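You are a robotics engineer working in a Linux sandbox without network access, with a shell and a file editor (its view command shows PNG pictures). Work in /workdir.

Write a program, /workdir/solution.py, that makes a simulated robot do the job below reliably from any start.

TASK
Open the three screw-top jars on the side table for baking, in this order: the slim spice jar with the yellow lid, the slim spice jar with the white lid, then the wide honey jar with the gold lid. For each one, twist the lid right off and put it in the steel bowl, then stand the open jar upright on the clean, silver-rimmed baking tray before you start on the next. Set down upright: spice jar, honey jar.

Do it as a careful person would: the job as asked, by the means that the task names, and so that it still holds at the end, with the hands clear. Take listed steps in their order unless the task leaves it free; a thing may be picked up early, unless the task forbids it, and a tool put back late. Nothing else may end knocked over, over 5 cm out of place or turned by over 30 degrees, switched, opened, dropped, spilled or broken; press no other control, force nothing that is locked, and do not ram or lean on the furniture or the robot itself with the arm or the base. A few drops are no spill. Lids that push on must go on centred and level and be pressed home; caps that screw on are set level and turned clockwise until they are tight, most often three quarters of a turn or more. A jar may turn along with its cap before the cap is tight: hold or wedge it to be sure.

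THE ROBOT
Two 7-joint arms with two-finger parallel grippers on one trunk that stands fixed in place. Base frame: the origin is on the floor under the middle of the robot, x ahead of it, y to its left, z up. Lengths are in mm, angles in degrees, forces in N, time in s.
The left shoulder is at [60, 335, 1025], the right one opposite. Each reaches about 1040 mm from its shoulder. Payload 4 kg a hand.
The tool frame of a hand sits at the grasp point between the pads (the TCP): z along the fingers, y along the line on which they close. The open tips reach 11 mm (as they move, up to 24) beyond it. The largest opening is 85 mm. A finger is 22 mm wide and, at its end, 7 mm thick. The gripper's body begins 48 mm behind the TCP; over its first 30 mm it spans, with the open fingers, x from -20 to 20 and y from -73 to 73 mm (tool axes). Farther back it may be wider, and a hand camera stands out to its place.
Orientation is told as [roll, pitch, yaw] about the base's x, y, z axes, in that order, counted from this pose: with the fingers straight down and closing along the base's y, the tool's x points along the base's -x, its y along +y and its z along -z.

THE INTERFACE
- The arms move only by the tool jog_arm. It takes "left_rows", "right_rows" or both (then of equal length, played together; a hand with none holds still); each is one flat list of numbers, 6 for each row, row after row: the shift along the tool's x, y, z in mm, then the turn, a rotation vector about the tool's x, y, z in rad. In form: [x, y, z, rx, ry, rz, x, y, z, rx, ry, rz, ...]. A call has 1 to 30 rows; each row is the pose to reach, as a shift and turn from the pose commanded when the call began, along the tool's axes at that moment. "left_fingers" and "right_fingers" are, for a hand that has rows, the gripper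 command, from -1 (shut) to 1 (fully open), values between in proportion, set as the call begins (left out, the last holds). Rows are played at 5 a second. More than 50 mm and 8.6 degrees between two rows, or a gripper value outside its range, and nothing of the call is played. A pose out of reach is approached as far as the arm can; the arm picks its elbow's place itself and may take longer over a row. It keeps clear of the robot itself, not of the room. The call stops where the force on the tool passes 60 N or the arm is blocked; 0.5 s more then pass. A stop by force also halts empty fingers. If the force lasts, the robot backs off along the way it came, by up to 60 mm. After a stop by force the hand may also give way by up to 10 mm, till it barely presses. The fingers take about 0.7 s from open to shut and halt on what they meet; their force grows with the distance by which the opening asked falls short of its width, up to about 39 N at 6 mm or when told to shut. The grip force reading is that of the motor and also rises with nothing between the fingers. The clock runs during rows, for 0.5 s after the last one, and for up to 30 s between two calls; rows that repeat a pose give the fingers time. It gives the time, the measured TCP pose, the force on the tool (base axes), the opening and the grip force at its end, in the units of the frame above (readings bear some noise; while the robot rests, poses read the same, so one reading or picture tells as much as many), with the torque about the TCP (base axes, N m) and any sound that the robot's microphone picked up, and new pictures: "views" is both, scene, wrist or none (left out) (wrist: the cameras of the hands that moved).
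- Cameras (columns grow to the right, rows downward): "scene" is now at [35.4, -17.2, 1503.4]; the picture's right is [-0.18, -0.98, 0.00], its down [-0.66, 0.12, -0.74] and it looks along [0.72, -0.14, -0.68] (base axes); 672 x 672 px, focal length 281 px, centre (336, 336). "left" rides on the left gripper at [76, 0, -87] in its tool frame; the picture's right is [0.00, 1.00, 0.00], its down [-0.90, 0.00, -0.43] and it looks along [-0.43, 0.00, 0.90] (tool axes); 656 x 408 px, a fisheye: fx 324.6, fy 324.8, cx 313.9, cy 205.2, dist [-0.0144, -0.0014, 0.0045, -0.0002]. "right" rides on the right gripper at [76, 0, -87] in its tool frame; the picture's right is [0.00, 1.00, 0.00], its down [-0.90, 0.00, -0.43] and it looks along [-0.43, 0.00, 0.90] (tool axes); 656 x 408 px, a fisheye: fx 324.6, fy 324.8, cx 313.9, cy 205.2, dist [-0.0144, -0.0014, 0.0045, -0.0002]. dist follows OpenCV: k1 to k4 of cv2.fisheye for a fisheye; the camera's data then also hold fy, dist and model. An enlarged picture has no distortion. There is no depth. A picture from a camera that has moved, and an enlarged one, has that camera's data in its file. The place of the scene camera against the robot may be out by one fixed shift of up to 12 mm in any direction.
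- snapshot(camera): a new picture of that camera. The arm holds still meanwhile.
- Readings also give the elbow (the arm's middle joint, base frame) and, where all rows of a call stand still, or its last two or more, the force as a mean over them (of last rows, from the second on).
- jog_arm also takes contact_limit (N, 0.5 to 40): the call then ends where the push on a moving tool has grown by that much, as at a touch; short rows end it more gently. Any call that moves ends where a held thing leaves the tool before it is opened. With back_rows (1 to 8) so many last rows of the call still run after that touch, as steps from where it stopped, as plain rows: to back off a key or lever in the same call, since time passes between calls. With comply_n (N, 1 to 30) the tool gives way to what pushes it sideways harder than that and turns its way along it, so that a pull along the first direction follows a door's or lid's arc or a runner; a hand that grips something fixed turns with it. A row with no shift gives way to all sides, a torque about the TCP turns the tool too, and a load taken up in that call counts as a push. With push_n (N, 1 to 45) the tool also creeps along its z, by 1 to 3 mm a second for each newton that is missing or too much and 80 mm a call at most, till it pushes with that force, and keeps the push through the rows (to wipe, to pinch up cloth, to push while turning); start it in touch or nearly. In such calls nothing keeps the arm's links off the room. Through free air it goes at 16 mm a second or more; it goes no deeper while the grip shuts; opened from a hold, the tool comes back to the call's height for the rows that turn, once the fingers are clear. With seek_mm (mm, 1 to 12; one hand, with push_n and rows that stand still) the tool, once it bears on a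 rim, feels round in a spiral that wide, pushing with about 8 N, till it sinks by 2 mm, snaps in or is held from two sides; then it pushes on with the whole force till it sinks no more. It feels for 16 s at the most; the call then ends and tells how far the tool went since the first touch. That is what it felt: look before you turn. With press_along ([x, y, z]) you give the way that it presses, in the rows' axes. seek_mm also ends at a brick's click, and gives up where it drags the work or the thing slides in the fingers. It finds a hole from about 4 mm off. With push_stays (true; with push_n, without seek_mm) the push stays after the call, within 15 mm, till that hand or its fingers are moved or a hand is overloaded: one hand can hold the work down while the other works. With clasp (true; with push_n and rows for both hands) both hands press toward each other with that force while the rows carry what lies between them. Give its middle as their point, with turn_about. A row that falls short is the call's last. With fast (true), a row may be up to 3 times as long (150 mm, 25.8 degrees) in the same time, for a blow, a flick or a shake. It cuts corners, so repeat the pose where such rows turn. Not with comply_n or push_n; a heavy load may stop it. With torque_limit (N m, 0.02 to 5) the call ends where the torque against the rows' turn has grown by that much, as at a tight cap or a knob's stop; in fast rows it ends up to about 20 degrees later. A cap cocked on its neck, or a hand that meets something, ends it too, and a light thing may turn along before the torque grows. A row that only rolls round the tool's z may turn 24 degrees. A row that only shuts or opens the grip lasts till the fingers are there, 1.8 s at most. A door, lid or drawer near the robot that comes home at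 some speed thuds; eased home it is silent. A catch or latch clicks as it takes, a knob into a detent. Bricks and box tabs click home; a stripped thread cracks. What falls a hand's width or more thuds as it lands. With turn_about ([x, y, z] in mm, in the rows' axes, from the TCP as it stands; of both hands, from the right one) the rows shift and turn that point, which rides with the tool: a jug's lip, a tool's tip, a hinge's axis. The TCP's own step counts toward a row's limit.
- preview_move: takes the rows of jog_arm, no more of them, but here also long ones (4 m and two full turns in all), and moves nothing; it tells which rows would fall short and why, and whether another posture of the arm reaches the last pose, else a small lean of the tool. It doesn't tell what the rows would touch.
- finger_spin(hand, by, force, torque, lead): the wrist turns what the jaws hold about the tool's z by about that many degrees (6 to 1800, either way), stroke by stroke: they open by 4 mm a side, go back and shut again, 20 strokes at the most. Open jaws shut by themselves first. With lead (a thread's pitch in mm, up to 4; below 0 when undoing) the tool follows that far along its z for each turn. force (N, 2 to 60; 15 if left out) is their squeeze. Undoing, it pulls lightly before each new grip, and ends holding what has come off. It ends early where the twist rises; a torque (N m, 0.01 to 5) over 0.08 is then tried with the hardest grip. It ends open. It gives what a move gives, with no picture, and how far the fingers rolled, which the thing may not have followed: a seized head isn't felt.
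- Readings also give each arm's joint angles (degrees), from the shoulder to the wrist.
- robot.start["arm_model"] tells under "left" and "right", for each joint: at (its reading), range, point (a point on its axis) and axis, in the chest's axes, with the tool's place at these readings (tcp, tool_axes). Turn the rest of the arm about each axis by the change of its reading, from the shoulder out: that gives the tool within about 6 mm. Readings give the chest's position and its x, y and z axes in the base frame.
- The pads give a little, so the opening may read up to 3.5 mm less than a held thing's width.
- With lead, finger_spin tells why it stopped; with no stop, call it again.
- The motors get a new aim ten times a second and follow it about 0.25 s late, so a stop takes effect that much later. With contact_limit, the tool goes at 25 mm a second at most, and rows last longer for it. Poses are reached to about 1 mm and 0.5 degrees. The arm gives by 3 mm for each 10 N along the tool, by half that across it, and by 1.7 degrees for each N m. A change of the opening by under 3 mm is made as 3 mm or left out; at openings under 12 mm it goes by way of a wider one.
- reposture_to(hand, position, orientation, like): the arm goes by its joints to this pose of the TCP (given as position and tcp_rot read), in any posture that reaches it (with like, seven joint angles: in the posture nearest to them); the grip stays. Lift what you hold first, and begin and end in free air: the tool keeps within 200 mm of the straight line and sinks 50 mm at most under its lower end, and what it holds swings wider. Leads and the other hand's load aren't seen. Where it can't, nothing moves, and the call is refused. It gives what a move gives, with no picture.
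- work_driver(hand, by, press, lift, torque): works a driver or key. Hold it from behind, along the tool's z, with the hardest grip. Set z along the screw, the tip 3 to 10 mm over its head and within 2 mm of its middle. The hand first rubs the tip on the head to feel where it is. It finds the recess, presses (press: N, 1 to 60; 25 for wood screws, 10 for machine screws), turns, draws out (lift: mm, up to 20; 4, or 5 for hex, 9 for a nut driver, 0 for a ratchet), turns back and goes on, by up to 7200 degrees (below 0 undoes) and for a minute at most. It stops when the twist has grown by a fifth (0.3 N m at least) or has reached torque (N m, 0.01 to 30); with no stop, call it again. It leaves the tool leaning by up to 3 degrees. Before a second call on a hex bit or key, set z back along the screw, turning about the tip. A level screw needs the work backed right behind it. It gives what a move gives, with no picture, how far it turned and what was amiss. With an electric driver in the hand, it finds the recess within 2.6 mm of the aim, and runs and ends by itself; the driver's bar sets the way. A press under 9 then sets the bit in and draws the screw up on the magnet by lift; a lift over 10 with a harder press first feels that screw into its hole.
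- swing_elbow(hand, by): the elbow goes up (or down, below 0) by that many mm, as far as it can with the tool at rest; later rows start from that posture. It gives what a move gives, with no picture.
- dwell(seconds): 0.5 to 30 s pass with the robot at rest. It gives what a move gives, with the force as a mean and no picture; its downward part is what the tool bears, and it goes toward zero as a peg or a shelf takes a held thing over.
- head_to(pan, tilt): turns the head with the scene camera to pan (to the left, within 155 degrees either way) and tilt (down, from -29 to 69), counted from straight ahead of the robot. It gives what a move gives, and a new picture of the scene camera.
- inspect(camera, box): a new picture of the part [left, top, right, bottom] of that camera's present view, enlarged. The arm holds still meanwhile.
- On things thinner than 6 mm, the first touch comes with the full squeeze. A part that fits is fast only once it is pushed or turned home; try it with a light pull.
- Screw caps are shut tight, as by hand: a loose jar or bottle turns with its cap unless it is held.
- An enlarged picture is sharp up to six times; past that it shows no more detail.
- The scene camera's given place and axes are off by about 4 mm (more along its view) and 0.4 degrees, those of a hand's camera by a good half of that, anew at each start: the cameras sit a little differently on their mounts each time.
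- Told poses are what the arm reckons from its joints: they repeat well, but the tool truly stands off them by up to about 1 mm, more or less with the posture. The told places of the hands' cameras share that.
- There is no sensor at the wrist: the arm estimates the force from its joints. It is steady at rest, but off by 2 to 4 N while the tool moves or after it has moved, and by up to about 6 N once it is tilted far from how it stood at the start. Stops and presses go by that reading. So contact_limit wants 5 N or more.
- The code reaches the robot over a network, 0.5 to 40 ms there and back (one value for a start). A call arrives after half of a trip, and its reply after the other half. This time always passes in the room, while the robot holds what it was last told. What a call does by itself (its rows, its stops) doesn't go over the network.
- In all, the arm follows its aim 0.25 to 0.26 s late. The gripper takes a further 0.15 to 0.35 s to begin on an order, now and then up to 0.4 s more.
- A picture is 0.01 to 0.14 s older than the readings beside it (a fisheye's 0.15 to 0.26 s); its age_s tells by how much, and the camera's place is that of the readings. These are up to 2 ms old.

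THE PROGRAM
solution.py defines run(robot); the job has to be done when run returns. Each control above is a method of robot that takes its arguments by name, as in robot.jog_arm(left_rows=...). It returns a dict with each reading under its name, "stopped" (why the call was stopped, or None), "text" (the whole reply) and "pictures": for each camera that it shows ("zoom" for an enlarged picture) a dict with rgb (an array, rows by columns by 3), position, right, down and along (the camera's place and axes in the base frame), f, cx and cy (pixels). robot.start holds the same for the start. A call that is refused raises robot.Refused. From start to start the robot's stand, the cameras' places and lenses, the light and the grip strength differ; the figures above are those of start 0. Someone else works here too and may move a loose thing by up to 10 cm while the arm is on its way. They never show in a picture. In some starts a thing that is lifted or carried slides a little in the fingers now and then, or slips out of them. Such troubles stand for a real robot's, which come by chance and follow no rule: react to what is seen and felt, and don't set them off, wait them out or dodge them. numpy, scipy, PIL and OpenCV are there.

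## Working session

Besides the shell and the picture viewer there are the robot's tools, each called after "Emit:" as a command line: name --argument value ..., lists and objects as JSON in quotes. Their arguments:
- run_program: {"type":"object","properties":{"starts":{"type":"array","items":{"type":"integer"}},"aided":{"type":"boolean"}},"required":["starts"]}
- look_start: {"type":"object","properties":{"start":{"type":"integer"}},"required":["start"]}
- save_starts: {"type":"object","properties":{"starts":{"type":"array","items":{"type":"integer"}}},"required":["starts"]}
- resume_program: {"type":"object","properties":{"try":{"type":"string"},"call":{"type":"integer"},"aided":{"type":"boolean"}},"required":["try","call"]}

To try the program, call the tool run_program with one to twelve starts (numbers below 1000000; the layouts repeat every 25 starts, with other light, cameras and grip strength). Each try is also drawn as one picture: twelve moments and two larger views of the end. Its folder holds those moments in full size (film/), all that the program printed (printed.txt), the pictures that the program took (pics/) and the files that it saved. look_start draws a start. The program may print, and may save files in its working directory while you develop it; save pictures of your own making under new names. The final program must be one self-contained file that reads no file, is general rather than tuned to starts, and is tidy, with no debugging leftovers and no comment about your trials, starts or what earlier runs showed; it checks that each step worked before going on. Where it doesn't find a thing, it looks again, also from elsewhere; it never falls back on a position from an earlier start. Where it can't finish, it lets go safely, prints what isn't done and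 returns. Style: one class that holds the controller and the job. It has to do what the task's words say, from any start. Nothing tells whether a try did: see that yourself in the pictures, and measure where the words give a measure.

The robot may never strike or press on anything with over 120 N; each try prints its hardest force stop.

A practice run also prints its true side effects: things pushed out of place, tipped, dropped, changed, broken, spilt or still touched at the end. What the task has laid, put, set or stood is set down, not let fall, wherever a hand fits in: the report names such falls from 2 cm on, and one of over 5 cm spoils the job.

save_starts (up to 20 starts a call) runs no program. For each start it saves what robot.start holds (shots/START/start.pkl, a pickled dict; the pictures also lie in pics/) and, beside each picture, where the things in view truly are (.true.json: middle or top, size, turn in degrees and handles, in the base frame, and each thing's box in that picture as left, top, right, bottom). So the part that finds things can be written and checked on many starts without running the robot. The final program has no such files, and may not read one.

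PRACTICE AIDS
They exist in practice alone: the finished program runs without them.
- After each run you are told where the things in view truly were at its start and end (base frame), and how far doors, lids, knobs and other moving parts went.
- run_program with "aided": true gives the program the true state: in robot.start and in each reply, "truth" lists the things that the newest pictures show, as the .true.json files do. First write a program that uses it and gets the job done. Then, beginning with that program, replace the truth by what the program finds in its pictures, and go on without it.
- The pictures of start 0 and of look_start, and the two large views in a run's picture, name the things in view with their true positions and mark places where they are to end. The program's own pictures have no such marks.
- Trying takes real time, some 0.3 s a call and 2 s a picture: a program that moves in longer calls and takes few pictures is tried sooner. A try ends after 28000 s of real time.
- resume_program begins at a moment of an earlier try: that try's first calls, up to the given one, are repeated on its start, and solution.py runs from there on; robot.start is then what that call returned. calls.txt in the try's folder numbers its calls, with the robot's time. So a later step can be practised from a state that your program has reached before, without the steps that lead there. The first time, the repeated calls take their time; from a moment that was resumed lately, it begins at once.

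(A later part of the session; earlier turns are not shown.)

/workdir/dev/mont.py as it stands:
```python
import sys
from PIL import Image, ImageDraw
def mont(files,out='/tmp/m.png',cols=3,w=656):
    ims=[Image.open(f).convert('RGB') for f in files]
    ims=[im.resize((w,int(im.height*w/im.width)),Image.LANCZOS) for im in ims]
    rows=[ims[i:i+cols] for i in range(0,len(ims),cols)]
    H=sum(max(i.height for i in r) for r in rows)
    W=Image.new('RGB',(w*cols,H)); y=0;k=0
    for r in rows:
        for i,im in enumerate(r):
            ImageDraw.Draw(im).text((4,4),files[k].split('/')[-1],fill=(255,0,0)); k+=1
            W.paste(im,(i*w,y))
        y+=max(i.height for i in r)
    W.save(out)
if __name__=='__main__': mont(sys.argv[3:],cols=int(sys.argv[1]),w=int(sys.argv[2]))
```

View /tmp/m.png

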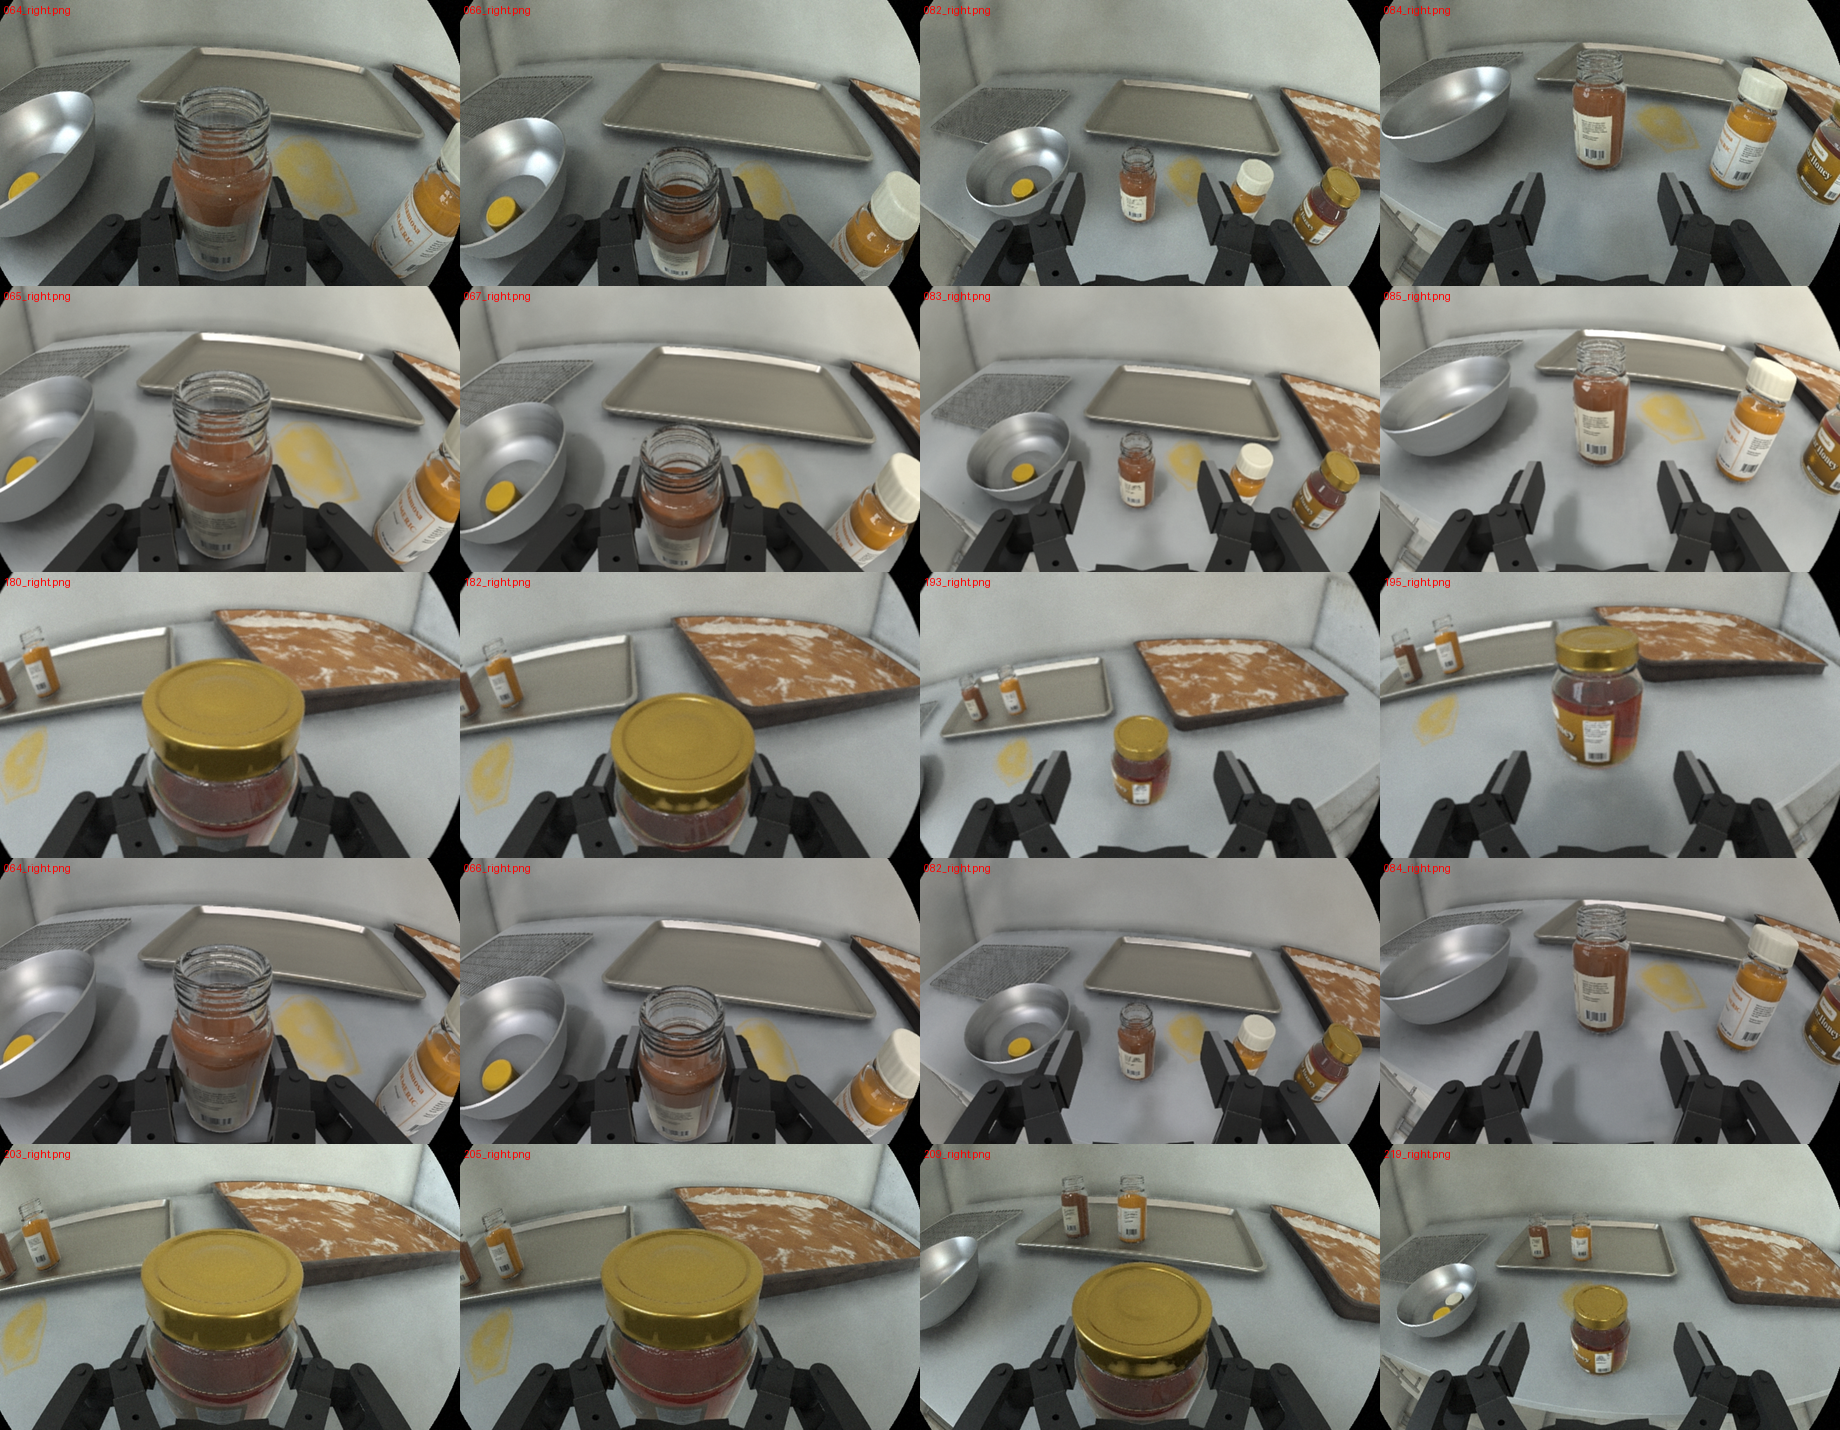

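Emit:
run_program --starts '[168,269,370,471,572,673,774,875,976,1077,1178,1279]'

```text
start 168: the program ran to its end; ended at 337 s after 218 calls; force stops 0; side effects: none; picture: runs/024_start168/film.png
truly, at the start (base frame, mm): spice jar middle [620.0, 50.0, 740.0], turned 180.0 degrees; baking tray top [900.0, 0.0, 694.0], turned -90.0 degrees; spice jar middle [620.0, -80.0, 740.0], turned 180.0 degrees; honey jar middle [620.0, -210.0, 738.0], turned 180.0 degrees; lid middle [620.0, -210.0, 782.0], turned 180.0 degrees; lid middle [620.0, -80.0, 784.0], turned 180.0 degrees; steel bowl middle [620.0, 230.0, 720.0], turned 180.0 degrees; lid middle [620.0, 50.0, 784.0], turned 180.0 degrees; cooling rack middle [820.0, 500.0, 699.0], turned -92.0 degrees
truly, at the end (base frame, mm): spice jar middle [846.0, 99.0, 744.0], turned 179.0 degrees; spice jar middle [848.0, 4.0, 744.0], turned 179.0 degrees; honey jar middle [850.0, -101.0, 742.0], turned -154.0 degrees; lid middle [620.0, 262.0, 719.0], turned -6.0 degrees; steel bowl middle [620.0, 230.0, 720.0], turned 180.0 degrees; lid middle [601.0, 217.0, 706.0], turned 57.0 degrees; lid middle [642.0, 219.0, 706.0], turned 57.0 degrees; floured tray middle [897.0, -564.0, 707.0], turned 180.0 degrees; cooling rack middle [820.0, 500.0, 699.0], turned -92.0 degrees
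truly, parts that move: right low cupboard door turns from 0 (shut) to 108 (open) degrees: 0 at the start, 0 to 0 on the way, 0 at the end
All jars stand open on the tray, their lids lie in the bowl.

start 269: the program ran to its end; ended at 326 s after 211 calls; force stops 0; side effects: none; picture: runs/024_start269/film.png
truly, at the start (base frame, mm): spice jar middle [620.0, 50.0, 740.0], turned 180.0 degrees; baking tray top [900.0, 0.0, 694.0], turned -90.0 degrees; spice jar middle [620.0, -80.0, 740.0], turned 180.0 degrees; honey jar middle [620.0, -210.0, 738.0], turned 180.0 degrees; lid middle [620.0, 50.0, 784.0], turned 180.0 degrees; lid middle [620.0, -210.0, 782.0], turned 180.0 degrees; steel bowl middle [620.0, 230.0, 720.0], turned 180.0 degrees; lid middle [620.0, -80.0, 784.0], turned 180.0 degrees
truly, at the end (base frame, mm): spice jar middle [835.0, 110.0, 744.0], turned 180.0 degrees; spice jar middle [835.0, 15.0, 744.0], turned 179.0 degrees; honey jar middle [839.0, -91.0, 742.0], turned -162.0 degrees; lid middle [622.0, 261.0, 718.0], turned -18.0 degrees; steel bowl middle [620.0, 230.0, 720.0], turned 180.0 degrees; lid middle [599.0, 219.0, 706.0], turned 58.0 degrees; lid middle [643.0, 217.0, 706.0], turned 58.0 degrees; floured tray middle [897.0, -564.0, 707.0], turned 180.0 degrees; cooling rack middle [820.0, 500.0, 699.0], turned -92.0 degrees
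truly, parts that move: right low cupboard door turns from 0 (shut) to 108 (open) degrees: 0 at the start, 0 to 0 on the way, 0 at the end
All jars stand open on the tray, their lids lie in the bowl.

start 370: the program ran to its end; ended at 332 s after 211 calls; force stops 0; side effects: none; picture: runs/024_start370/film.png
truly, at the start (base frame, mm): spice jar middle [620.0, 50.0, 740.0], turned 180.0 degrees; baking tray top [900.0, 0.0, 694.0], turned -90.0 degrees; spice jar middle [620.0, -80.0, 740.0], turned 180.0 degrees; honey jar middle [620.0, -210.0, 738.0], turned 180.0 degrees; lid middle [620.0, -210.0, 782.0], turned 180.0 degrees; lid middle [620.0, 50.0, 784.0], turned 180.0 degrees; steel bowl middle [620.0, 230.0, 720.0], turned 180.0 degrees; lid middle [620.0, -80.0, 784.0], turned 180.0 degrees
truly, at the end (base frame, mm): spice jar middle [829.0, 128.0, 744.0], turned 179.0 degrees; spice jar middle [829.0, 20.0, 744.0], turned 179.0 degrees; honey jar middle [832.0, -80.0, 742.0], turned -162.0 degrees; lid middle [618.0, 258.0, 709.0], turned -13.0 degrees; steel bowl middle [618.0, 229.0, 720.0], turned -179.0 degrees; lid middle [593.0, 214.0, 706.0], turned 53.0 degrees; lid middle [641.0, 215.0, 706.0], turned 57.0 degrees; floured tray middle [897.0, -564.0, 707.0], turned 180.0 degrees; cooling rack middle [820.0, 500.0, 699.0], turned -92.0 degrees
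truly, parts that move: right low cupboard door turns from 0 (shut) to 108 (open) degrees: 0 at the start, 0 to 0 on the way, 0 at the end
All jars stand open on the tray, their lids lie in the bowl.

start 471: the program ran to its end; ended at 391 s after 257 calls; force stops 0; side effects: none; picture: runs/024_start471/film.png
truly, at the start (base frame, mm): spice jar middle [620.0, 50.0, 740.0], turned 180.0 degrees; baking tray top [900.0, 0.0, 694.0], turned -90.0 degrees; spice jar middle [620.0, -80.0, 740.0], turned 180.0 degrees; honey jar middle [620.0, -210.0, 738.0], turned 180.0 degrees; lid middle [620.0, -210.0, 782.0], turned 180.0 degrees; lid middle [620.0, -80.0, 784.0], turned 180.0 degrees; lid middle [620.0, 50.0, 784.0], turned 180.0 degrees; steel bowl middle [620.0, 230.0, 720.0], turned 180.0 degrees
truly, at the end (base frame, mm): spice jar middle [830.0, 96.0, 744.0], turned 178.0 degrees; spice jar middle [831.0, 2.0, 744.0], turned -179.0 degrees; honey jar middle [834.0, -111.0, 742.0], turned -148.0 degrees; lid middle [621.0, 259.0, 709.0], turned 13.0 degrees; steel bowl middle [619.0, 231.0, 720.0], turned 179.0 degrees; lid middle [595.0, 217.0, 706.0], turned 56.0 degrees; lid middle [642.0, 214.0, 706.0], turned 65.0 degrees; floured tray middle [897.0, -564.0, 707.0], turned 180.0 degrees; cooling rack middle [820.0, 500.0, 699.0], turned -92.0 degrees
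truly, parts that move: right low cupboard door turns from 0 (shut) to 108 (open) degrees: 0 at the start, 0 to 0 on the way, 0 at the end
All jars stand open on the tray, their lids lie in the bowl.

start 572: the program ran to its end; ended at 326 s after 214 calls; force stops 0; side effects: none; picture: runs/024_start572/film.png
truly, at the start (base frame, mm): spice jar middle [620.0, 50.0, 740.0], turned 180.0 degrees; baking tray top [900.0, 0.0, 694.0], turned -90.0 degrees; spice jar middle [620.0, -80.0, 740.0], turned 180.0 degrees; honey jar middle [620.0, -210.0, 738.0], turned 180.0 degrees; lid middle [620.0, -210.0, 782.0], turned 180.0 degrees; lid middle [620.0, -80.0, 784.0], turned 180.0 degrees; lid middle [620.0, 50.0, 784.0], turned 180.0 degrees; steel bowl middle [620.0, 230.0, 720.0], turned 180.0 degrees
truly, at the end (base frame, mm): spice jar middle [825.0, 87.0, 744.0], turned 177.0 degrees; baking tray top [900.0, 0.0, 694.0], turned -90.0 degrees; spice jar middle [829.0, -21.0, 744.0], turned -174.0 degrees; honey jar middle [831.0, -126.0, 742.0], turned -154.0 degrees; lid middle [619.0, 261.0, 719.0], turned -9.0 degrees; steel bowl middle [620.0, 229.0, 720.0], turned -180.0 degrees; lid middle [597.0, 218.0, 706.0], turned 56.0 degrees; lid middle [640.0, 217.0, 706.0], turned 65.0 degrees; floured tray middle [897.0, -564.0, 707.0], turned -180.0 degrees; cooling rack middle [820.0, 500.0, 699.0], turned -92.0 degrees
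truly, parts that move: right low cupboard door turns from 0 (shut) to 108 (open) degrees: 0 at the start, 0 to 0 on the way, 0 at the end
All jars stand open on the tray, their lids lie in the bowl.

start 673: the program ran to its end; ended at 326 s after 212 calls; force stops 0; side effects: none; picture: runs/024_start673/film.png
truly, at the start (base frame, mm): spice jar middle [620.0, 50.0, 740.0], turned 180.0 degrees; baking tray top [900.0, 0.0, 694.0], turned -90.0 degrees; spice jar middle [620.0, -80.0, 740.0], turned 180.0 degrees; honey jar middle [620.0, -210.0, 738.0], turned 180.0 degrees; lid middle [620.0, -210.0, 782.0], turned 180.0 degrees; lid middle [620.0, 50.0, 784.0], turned 180.0 degrees; lid middle [620.0, -80.0, 784.0], turned 180.0 degrees; steel bowl middle [620.0, 230.0, 720.0], turned 180.0 degrees
truly, at the end (base frame, mm): spice jar middle [847.0, 101.0, 744.0], turned 179.0 degrees; spice jar middle [847.0, 7.0, 744.0], turned 179.0 degrees; honey jar middle [849.0, -100.0, 742.0], turned -162.0 degrees; lid middle [620.0, 262.0, 719.0], turned -14.0 degrees; steel bowl middle [620.0, 230.0, 720.0], turned -180.0 degrees; lid middle [598.0, 218.0, 706.0], turned 57.0 degrees; lid middle [641.0, 218.0, 706.0], turned 57.0 degrees; floured tray middle [897.0, -564.0, 707.0], turned 180.0 degrees; cooling rack middle [820.0, 500.0, 699.0], turned -92.0 degrees
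truly, parts that move: right low cupboard door turns from 0 (shut) to 108 (open) degrees: 0 at the start, 0 to 0 on the way, 0 at the end
All jars stand open on the tray, their lids lie in the bowl.

start 774: the program ran to its end; ended at 329 s after 218 calls; force stops 0; side effects: none; picture: runs/024_start774/film.png
truly, at the start (base frame, mm): spice jar middle [620.0, 50.0, 740.0], turned 180.0 degrees; baking tray top [900.0, 0.0, 694.0], turned -90.0 degrees; spice jar middle [620.0, -80.0, 740.0], turned 180.0 degrees; honey jar middle [620.0, -210.0, 738.0], turned 180.0 degrees; lid middle [620.0, 50.0, 784.0], turned 180.0 degrees; lid middle [620.0, -210.0, 782.0], turned 180.0 degrees; steel bowl middle [620.0, 230.0, 720.0], turned 180.0 degrees; lid middle [620.0, -80.0, 784.0], turned 180.0 degrees
truly, at the end (base frame, mm): spice jar middle [851.0, 87.0, 744.0], turned 178.0 degrees; baking tray top [901.0, 0.0, 694.0], turned -90.0 degrees; spice jar middle [853.0, -24.0, 744.0], turned 177.0 degrees; honey jar middle [852.0, -127.0, 742.0], turned 161.0 degrees; lid middle [621.0, 262.0, 719.0], turned -51.0 degrees; steel bowl middle [620.0, 230.0, 720.0], turned 180.0 degrees; lid middle [598.0, 219.0, 706.0], turned 55.0 degrees; lid middle [642.0, 219.0, 706.0], turned 57.0 degrees; floured tray middle [897.0, -564.0, 707.0], turned 180.0 degrees; cooling rack middle [820.0, 500.0, 699.0], turned -92.0 degrees
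truly, parts that move: right low cupboard door turns from 0 (shut) to 108 (open) degrees: 0 at the start, 0 to 0 on the way, 0 at the end
All jars stand open on the tray, their lids lie in the bowl.

start 875: the program ran to its end; ended at 323 s after 211 calls; force stops 0; side effects: none; picture: runs/024_start875/film.png
truly, at the start (base frame, mm): spice jar middle [670.0, 50.0, 740.0], turned 180.0 degrees; baking tray top [950.0, 0.0, 694.0], turned -90.0 degrees; spice jar middle [670.0, -80.0, 740.0], turned 180.0 degrees; honey jar middle [670.0, -210.0, 738.0], turned 180.0 degrees; lid middle [670.0, -210.0, 782.0], turned 180.0 degrees; lid middle [670.0, 50.0, 784.0], turned 180.0 degrees; lid middle [670.0, -80.0, 784.0], turned 180.0 degrees; steel bowl middle [670.0, 230.0, 720.0], turned 180.0 degrees
truly, at the end (base frame, mm): spice jar middle [887.0, 103.0, 744.0], turned 179.0 degrees; spice jar middle [889.0, 8.0, 744.0], turned 178.0 degrees; honey jar middle [891.0, -98.0, 742.0], turned -169.0 degrees; lid middle [667.0, 255.0, 718.0], turned -22.0 degrees; steel bowl middle [670.0, 225.0, 720.0], turned 179.0 degrees; lid middle [647.0, 213.0, 706.0], turned 55.0 degrees; lid middle [688.0, 211.0, 706.0], turned 51.0 degrees; floured tray middle [947.0, -564.0, 707.0], turned -180.0 degrees; cooling rack middle [870.0, 500.0, 699.0], turned -92.0 degrees
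truly, parts that move: right low cupboard door turns from 0 (shut) to 108 (open) degrees: 0 at the start, 0 to 0 on the way, 0 at the end
All jars stand open on the tray, their lids lie in the bowl.

start 976: the program ran to its end; ended at 317 s after 202 calls; force stops 0; side effects: none; picture: runs/024_start976/film.png
truly, at the start (base frame, mm): spice jar middle [620.0, 100.0, 740.0], turned 180.0 degrees; baking tray top [900.0, 50.0, 694.0], turned -90.0 degrees; spice jar middle [620.0, -30.0, 740.0], turned 180.0 degrees; honey jar middle [620.0, -160.0, 738.0], turned 180.0 degrees; lid middle [620.0, 100.0, 784.0], turned 180.0 degrees; lid middle [620.0, -160.0, 782.0], turned 180.0 degrees; steel bowl middle [620.0, 280.0, 720.0], turned 180.0 degrees; lid middle [620.0, -30.0, 784.0], turned 180.0 degrees
truly, at the end (base frame, mm): spice jar middle [829.0, 157.0, 744.0], turned 180.0 degrees; spice jar middle [829.0, 62.0, 744.0], turned -180.0 degrees; honey jar middle [832.0, -43.0, 742.0], turned -162.0 degrees; lid middle [621.0, 311.0, 718.0], turned -21.0 degrees; steel bowl middle [620.0, 279.0, 720.0], turned 180.0 degrees; lid middle [600.0, 268.0, 706.0], turned 56.0 degrees; lid middle [640.0, 266.0, 706.0], turned 58.0 degrees; floured tray middle [897.0, -514.0, 707.0], turned 180.0 degrees; cooling rack middle [820.0, 550.0, 699.0], turned -92.0 degrees
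truly, parts that move: right low cupboard door turns from 0 (shut) to 108 (open) degrees: 0 at the start, 0 to 0 on the way, 0 at the end
All jars stand open on the tray, their lids lie in the bowl.

start 1077: the program ran to its end; ended at 329 s after 211 calls; force stops 0; side effects: none; picture: runs/024_start1077/film.png
truly, at the start (base frame, mm): spice jar middle [620.0, 50.0, 740.0], turned 180.0 degrees; baking tray top [900.0, 0.0, 694.0], turned -90.0 degrees; spice jar middle [620.0, -80.0, 740.0], turned 180.0 degrees; honey jar middle [620.0, -210.0, 738.0], turned 180.0 degrees; lid middle [620.0, -210.0, 782.0], turned 180.0 degrees; lid middle [620.0, -80.0, 784.0], turned 180.0 degrees; lid middle [620.0, 50.0, 784.0], turned 180.0 degrees; steel bowl middle [620.0, 230.0, 720.0], turned 180.0 degrees
truly, at the end (base frame, mm): spice jar middle [836.0, 103.0, 744.0], turned 180.0 degrees; spice jar middle [836.0, 8.0, 744.0], turned 180.0 degrees; honey jar middle [838.0, -97.0, 742.0], turned -155.0 degrees; lid middle [619.0, 261.0, 719.0], turned -9.0 degrees; steel bowl middle [620.0, 230.0, 720.0], turned 180.0 degrees; lid middle [597.0, 219.0, 706.0], turned 58.0 degrees; lid middle [641.0, 217.0, 706.0], turned 58.0 degrees; floured tray middle [897.0, -564.0, 707.0], turned 180.0 degrees; cooling rack middle [820.0, 500.0, 699.0], turned -92.0 degrees
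truly, parts that move: right low cupboard door turns from 0 (shut) to 108 (open) degrees: 0 at the start, 0 to 0 on the way, 0 at the end
All jars stand open on the tray, their lids lie in the bowl.

start 1178: the program ran to its end; ended at 369 s after 249 calls; force stops 0; side effects: none; picture: runs/024_start1178/film.png
truly, at the start (base frame, mm): spice jar middle [670.0, 50.0, 740.0], turned 180.0 degrees; baking tray top [950.0, 0.0, 694.0], turned -90.0 degrees; spice jar middle [670.0, -80.0, 740.0], turned 180.0 degrees; honey jar middle [670.0, -210.0, 738.0], turned 180.0 degrees; lid middle [670.0, -210.0, 782.0], turned 180.0 degrees; lid middle [670.0, 50.0, 784.0], turned 180.0 degrees; lid middle [670.0, -80.0, 784.0], turned 180.0 degrees; steel bowl middle [670.0, 230.0, 720.0], turned 180.0 degrees
truly, at the end (base frame, mm): spice jar middle [876.0, 101.0, 744.0], turned 179.0 degrees; spice jar middle [875.0, 11.0, 744.0], turned 178.0 degrees; honey jar middle [878.0, -98.0, 742.0], turned -161.0 degrees; lid middle [673.0, 262.0, 719.0], turned -12.0 degrees; steel bowl middle [670.0, 230.0, 720.0], turned 180.0 degrees; lid middle [651.0, 221.0, 706.0], turned 58.0 degrees; lid middle [694.0, 219.0, 706.0], turned 57.0 degrees; floured tray middle [947.0, -564.0, 707.0], turned -180.0 degrees; cooling rack middle [870.0, 500.0, 699.0], turned -92.0 degrees
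truly, parts that move: right low cupboard door turns from 0 (shut) to 108 (open) degrees: 0 at the start, 0 to 0 on the way, 0 at the end
All jars stand open on the tray, their lids lie in the bowl.

start 1279: the program ran to its end; ended at 312 s after 202 calls; force stops 0; side effects: none; picture: runs/024_start1279/film.png
truly, at the start (base frame, mm): spice jar middle [620.0, 100.0, 740.0], turned 180.0 degrees; baking tray top [900.0, 50.0, 694.0], turned -90.0 degrees; spice jar middle [620.0, -30.0, 740.0], turned 180.0 degrees; honey jar middle [620.0, -160.0, 738.0], turned 180.0 degrees; lid middle [620.0, -160.0, 782.0], turned 180.0 degrees; lid middle [620.0, 100.0, 784.0], turned 180.0 degrees; lid middle [620.0, -30.0, 784.0], turned 180.0 degrees; steel bowl middle [620.0, 280.0, 720.0], turned 180.0 degrees
truly, at the end (base frame, mm): spice jar middle [849.0, 147.0, 744.0], turned 180.0 degrees; spice jar middle [851.0, 51.0, 744.0], turned -180.0 degrees; honey jar middle [853.0, -53.0, 742.0], turned -167.0 degrees; lid middle [621.0, 311.0, 719.0], turned -19.0 degrees; steel bowl middle [620.0, 280.0, 720.0], turned 180.0 degrees; lid middle [600.0, 268.0, 706.0], turned 58.0 degrees; lid middle [644.0, 268.0, 706.0], turned 58.0 degrees; floured tray middle [897.0, -514.0, 707.0], turned -180.0 degrees; cooling rack middle [820.0, 550.0, 699.0], turned -92.0 degrees
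truly, parts that move: right low cupboard door turns from 0 (shut) to 108 (open) degrees: 0 at the start, 0 to 0 on the way, 0 at the end
All jars stand open on the tray, their lids lie in the bowl.
```

```bash
cd /workdir; python3 dev/slides.py runs/024_*; python3 dev/mont.py 4 440 $(for d in runs/024_*; do ls $d/pics/*zoom*.png | tail -1; done)
```

```text
art1077 dwells 5 064:up32:-1/-1 098:up18:-1/-1 147:up32:0/0 179:up18:0/0 228:up31:0/-1
art1178 dwells 6 065:up32:0/0 099:up19:-1/-1 148:up32:9/2 177:up32:0/0 206:up18:4/4 269:up32:0/0
art1279 dwells 4 064:up32:0/0 137:up32:0/0 169:up18:0/0 218:up32:0/0
tart168 dwells 5 065:up32:0/0 108:up17:-1/-1 156:up32:0/0 188:up18:-1/-1 237:up32:1/1
tart269 dwells 5 064:up32:-1/-1 098:up18:-1/-1 147:up32:0/0 179:up17:0/0 228:up32:0/0
tart370 dwells 5 064:up32:1/0 098:up18:0/0 148:up32:0/0 179:up18:0/0 229:up32:0/1
tart471 dwells 6 064:up32:7/1 103:up32:0/0 134:up17:0/0 181:up32:1/0 213:up18:11/8 277:up32:0/1
tart572 dwells 5 068:up32:1/0 101:up17:-1/-1 151:up32:0/0 183:up17:0/0 232:up31:0/0
tart673 dwells 5 064:up33:0/0 097:up18:0/0 147:up32:1/0 179:up18:-1/-1 228:up32:0/0
tart774 dwells 5 064:up32:1/1 106:up18:0/-1 155:up32:1/0 187:up18:-1/-1 235:up32:0/0
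tart875 dwells 5 065:up32:0/0 099:up18:0/0 148:up32:0/-1 180:up18:0/0 229:up32:0/0
tart976 dwells 4 064:up32:0/0 138:up32:0/-1 170:up17:-1/-1 219:up32:3/4
```

View /tmp/m.png

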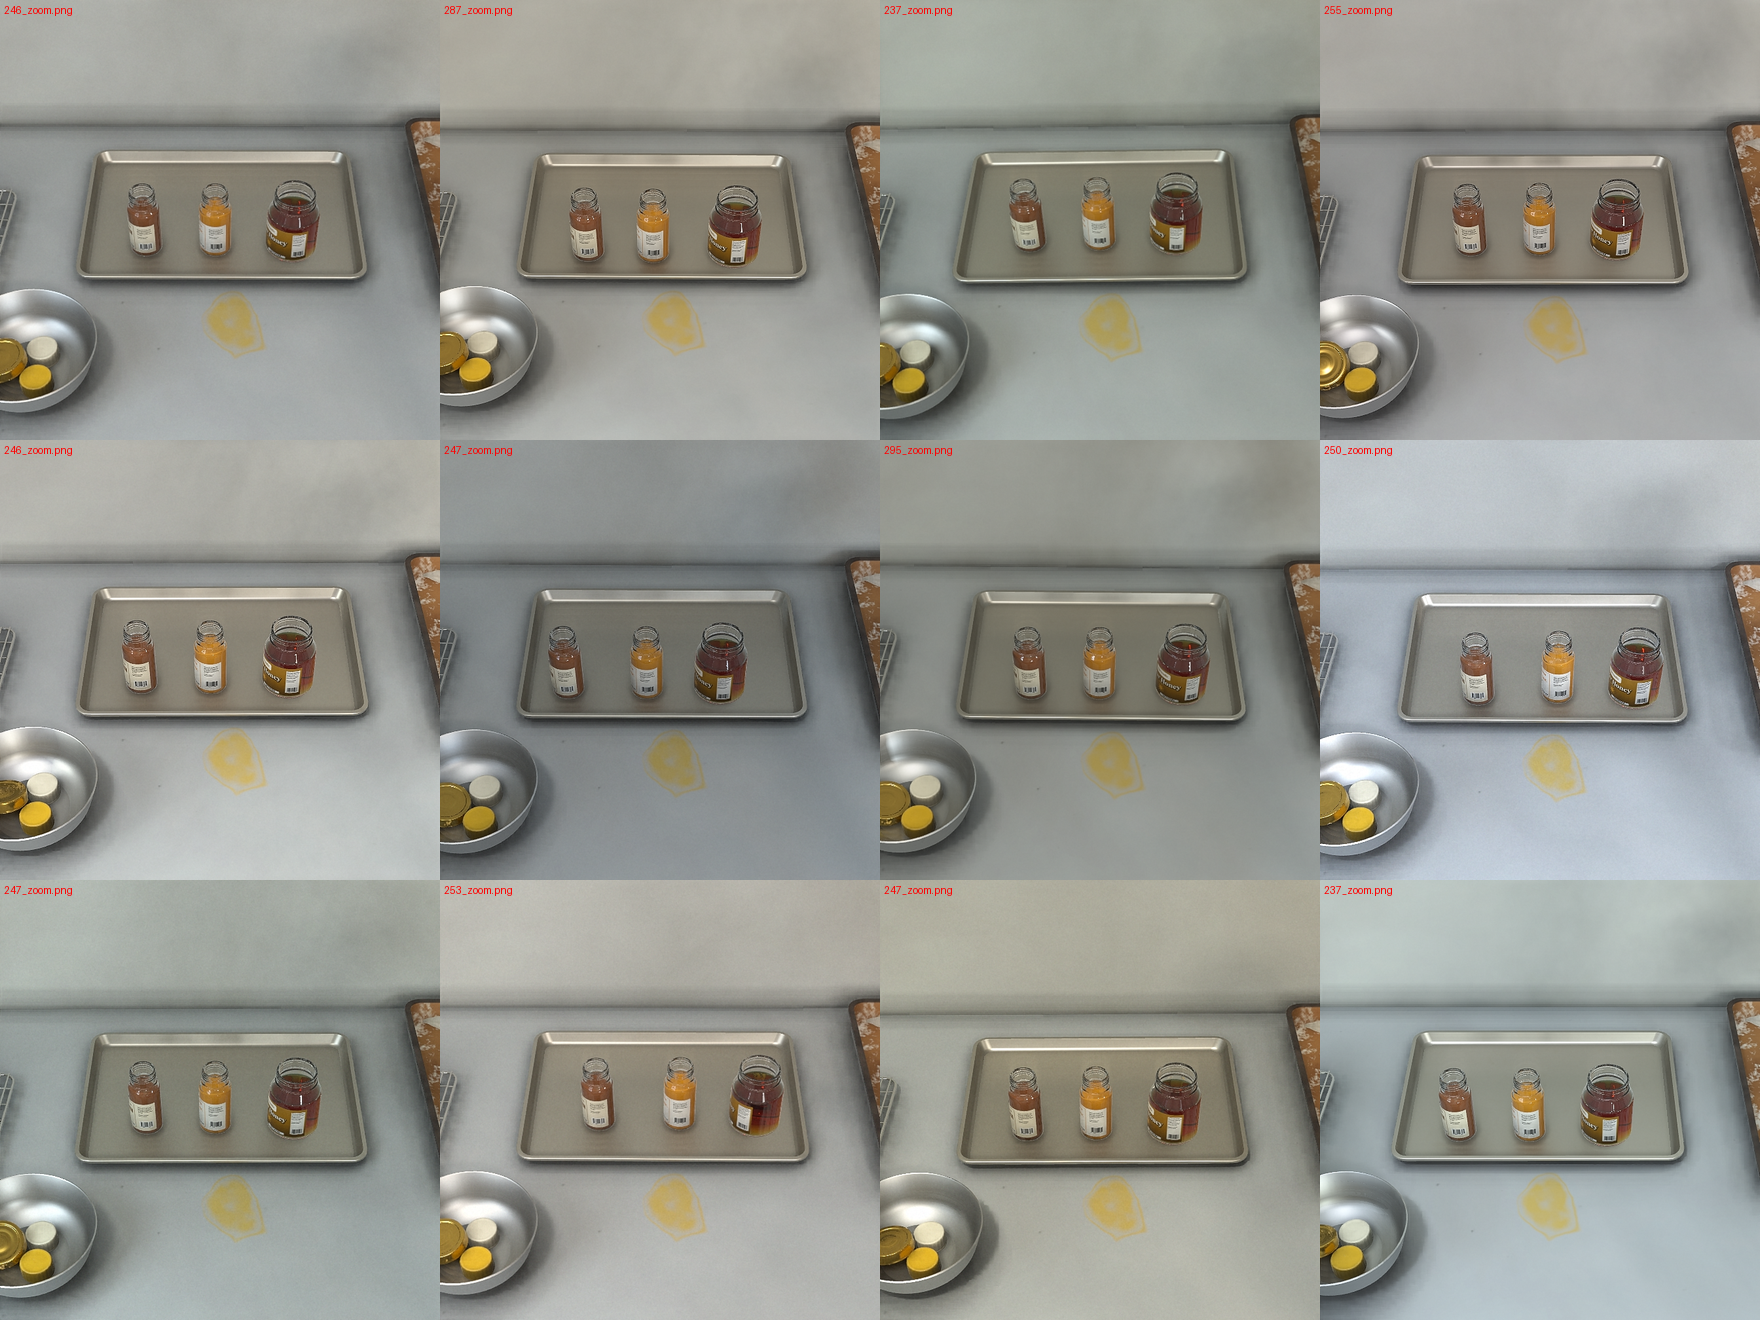

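```bash
cd /workdir; cmp solution.py runs/024_start1279/solution.py && cmp solution.py runs/023_start56/solution.py && echo same; cat runs/02[34]_*/printed.txt | sort | uniq -c
```

```text
same
     24 All jars stand open on the tray, their lids lie in the bowl.
```

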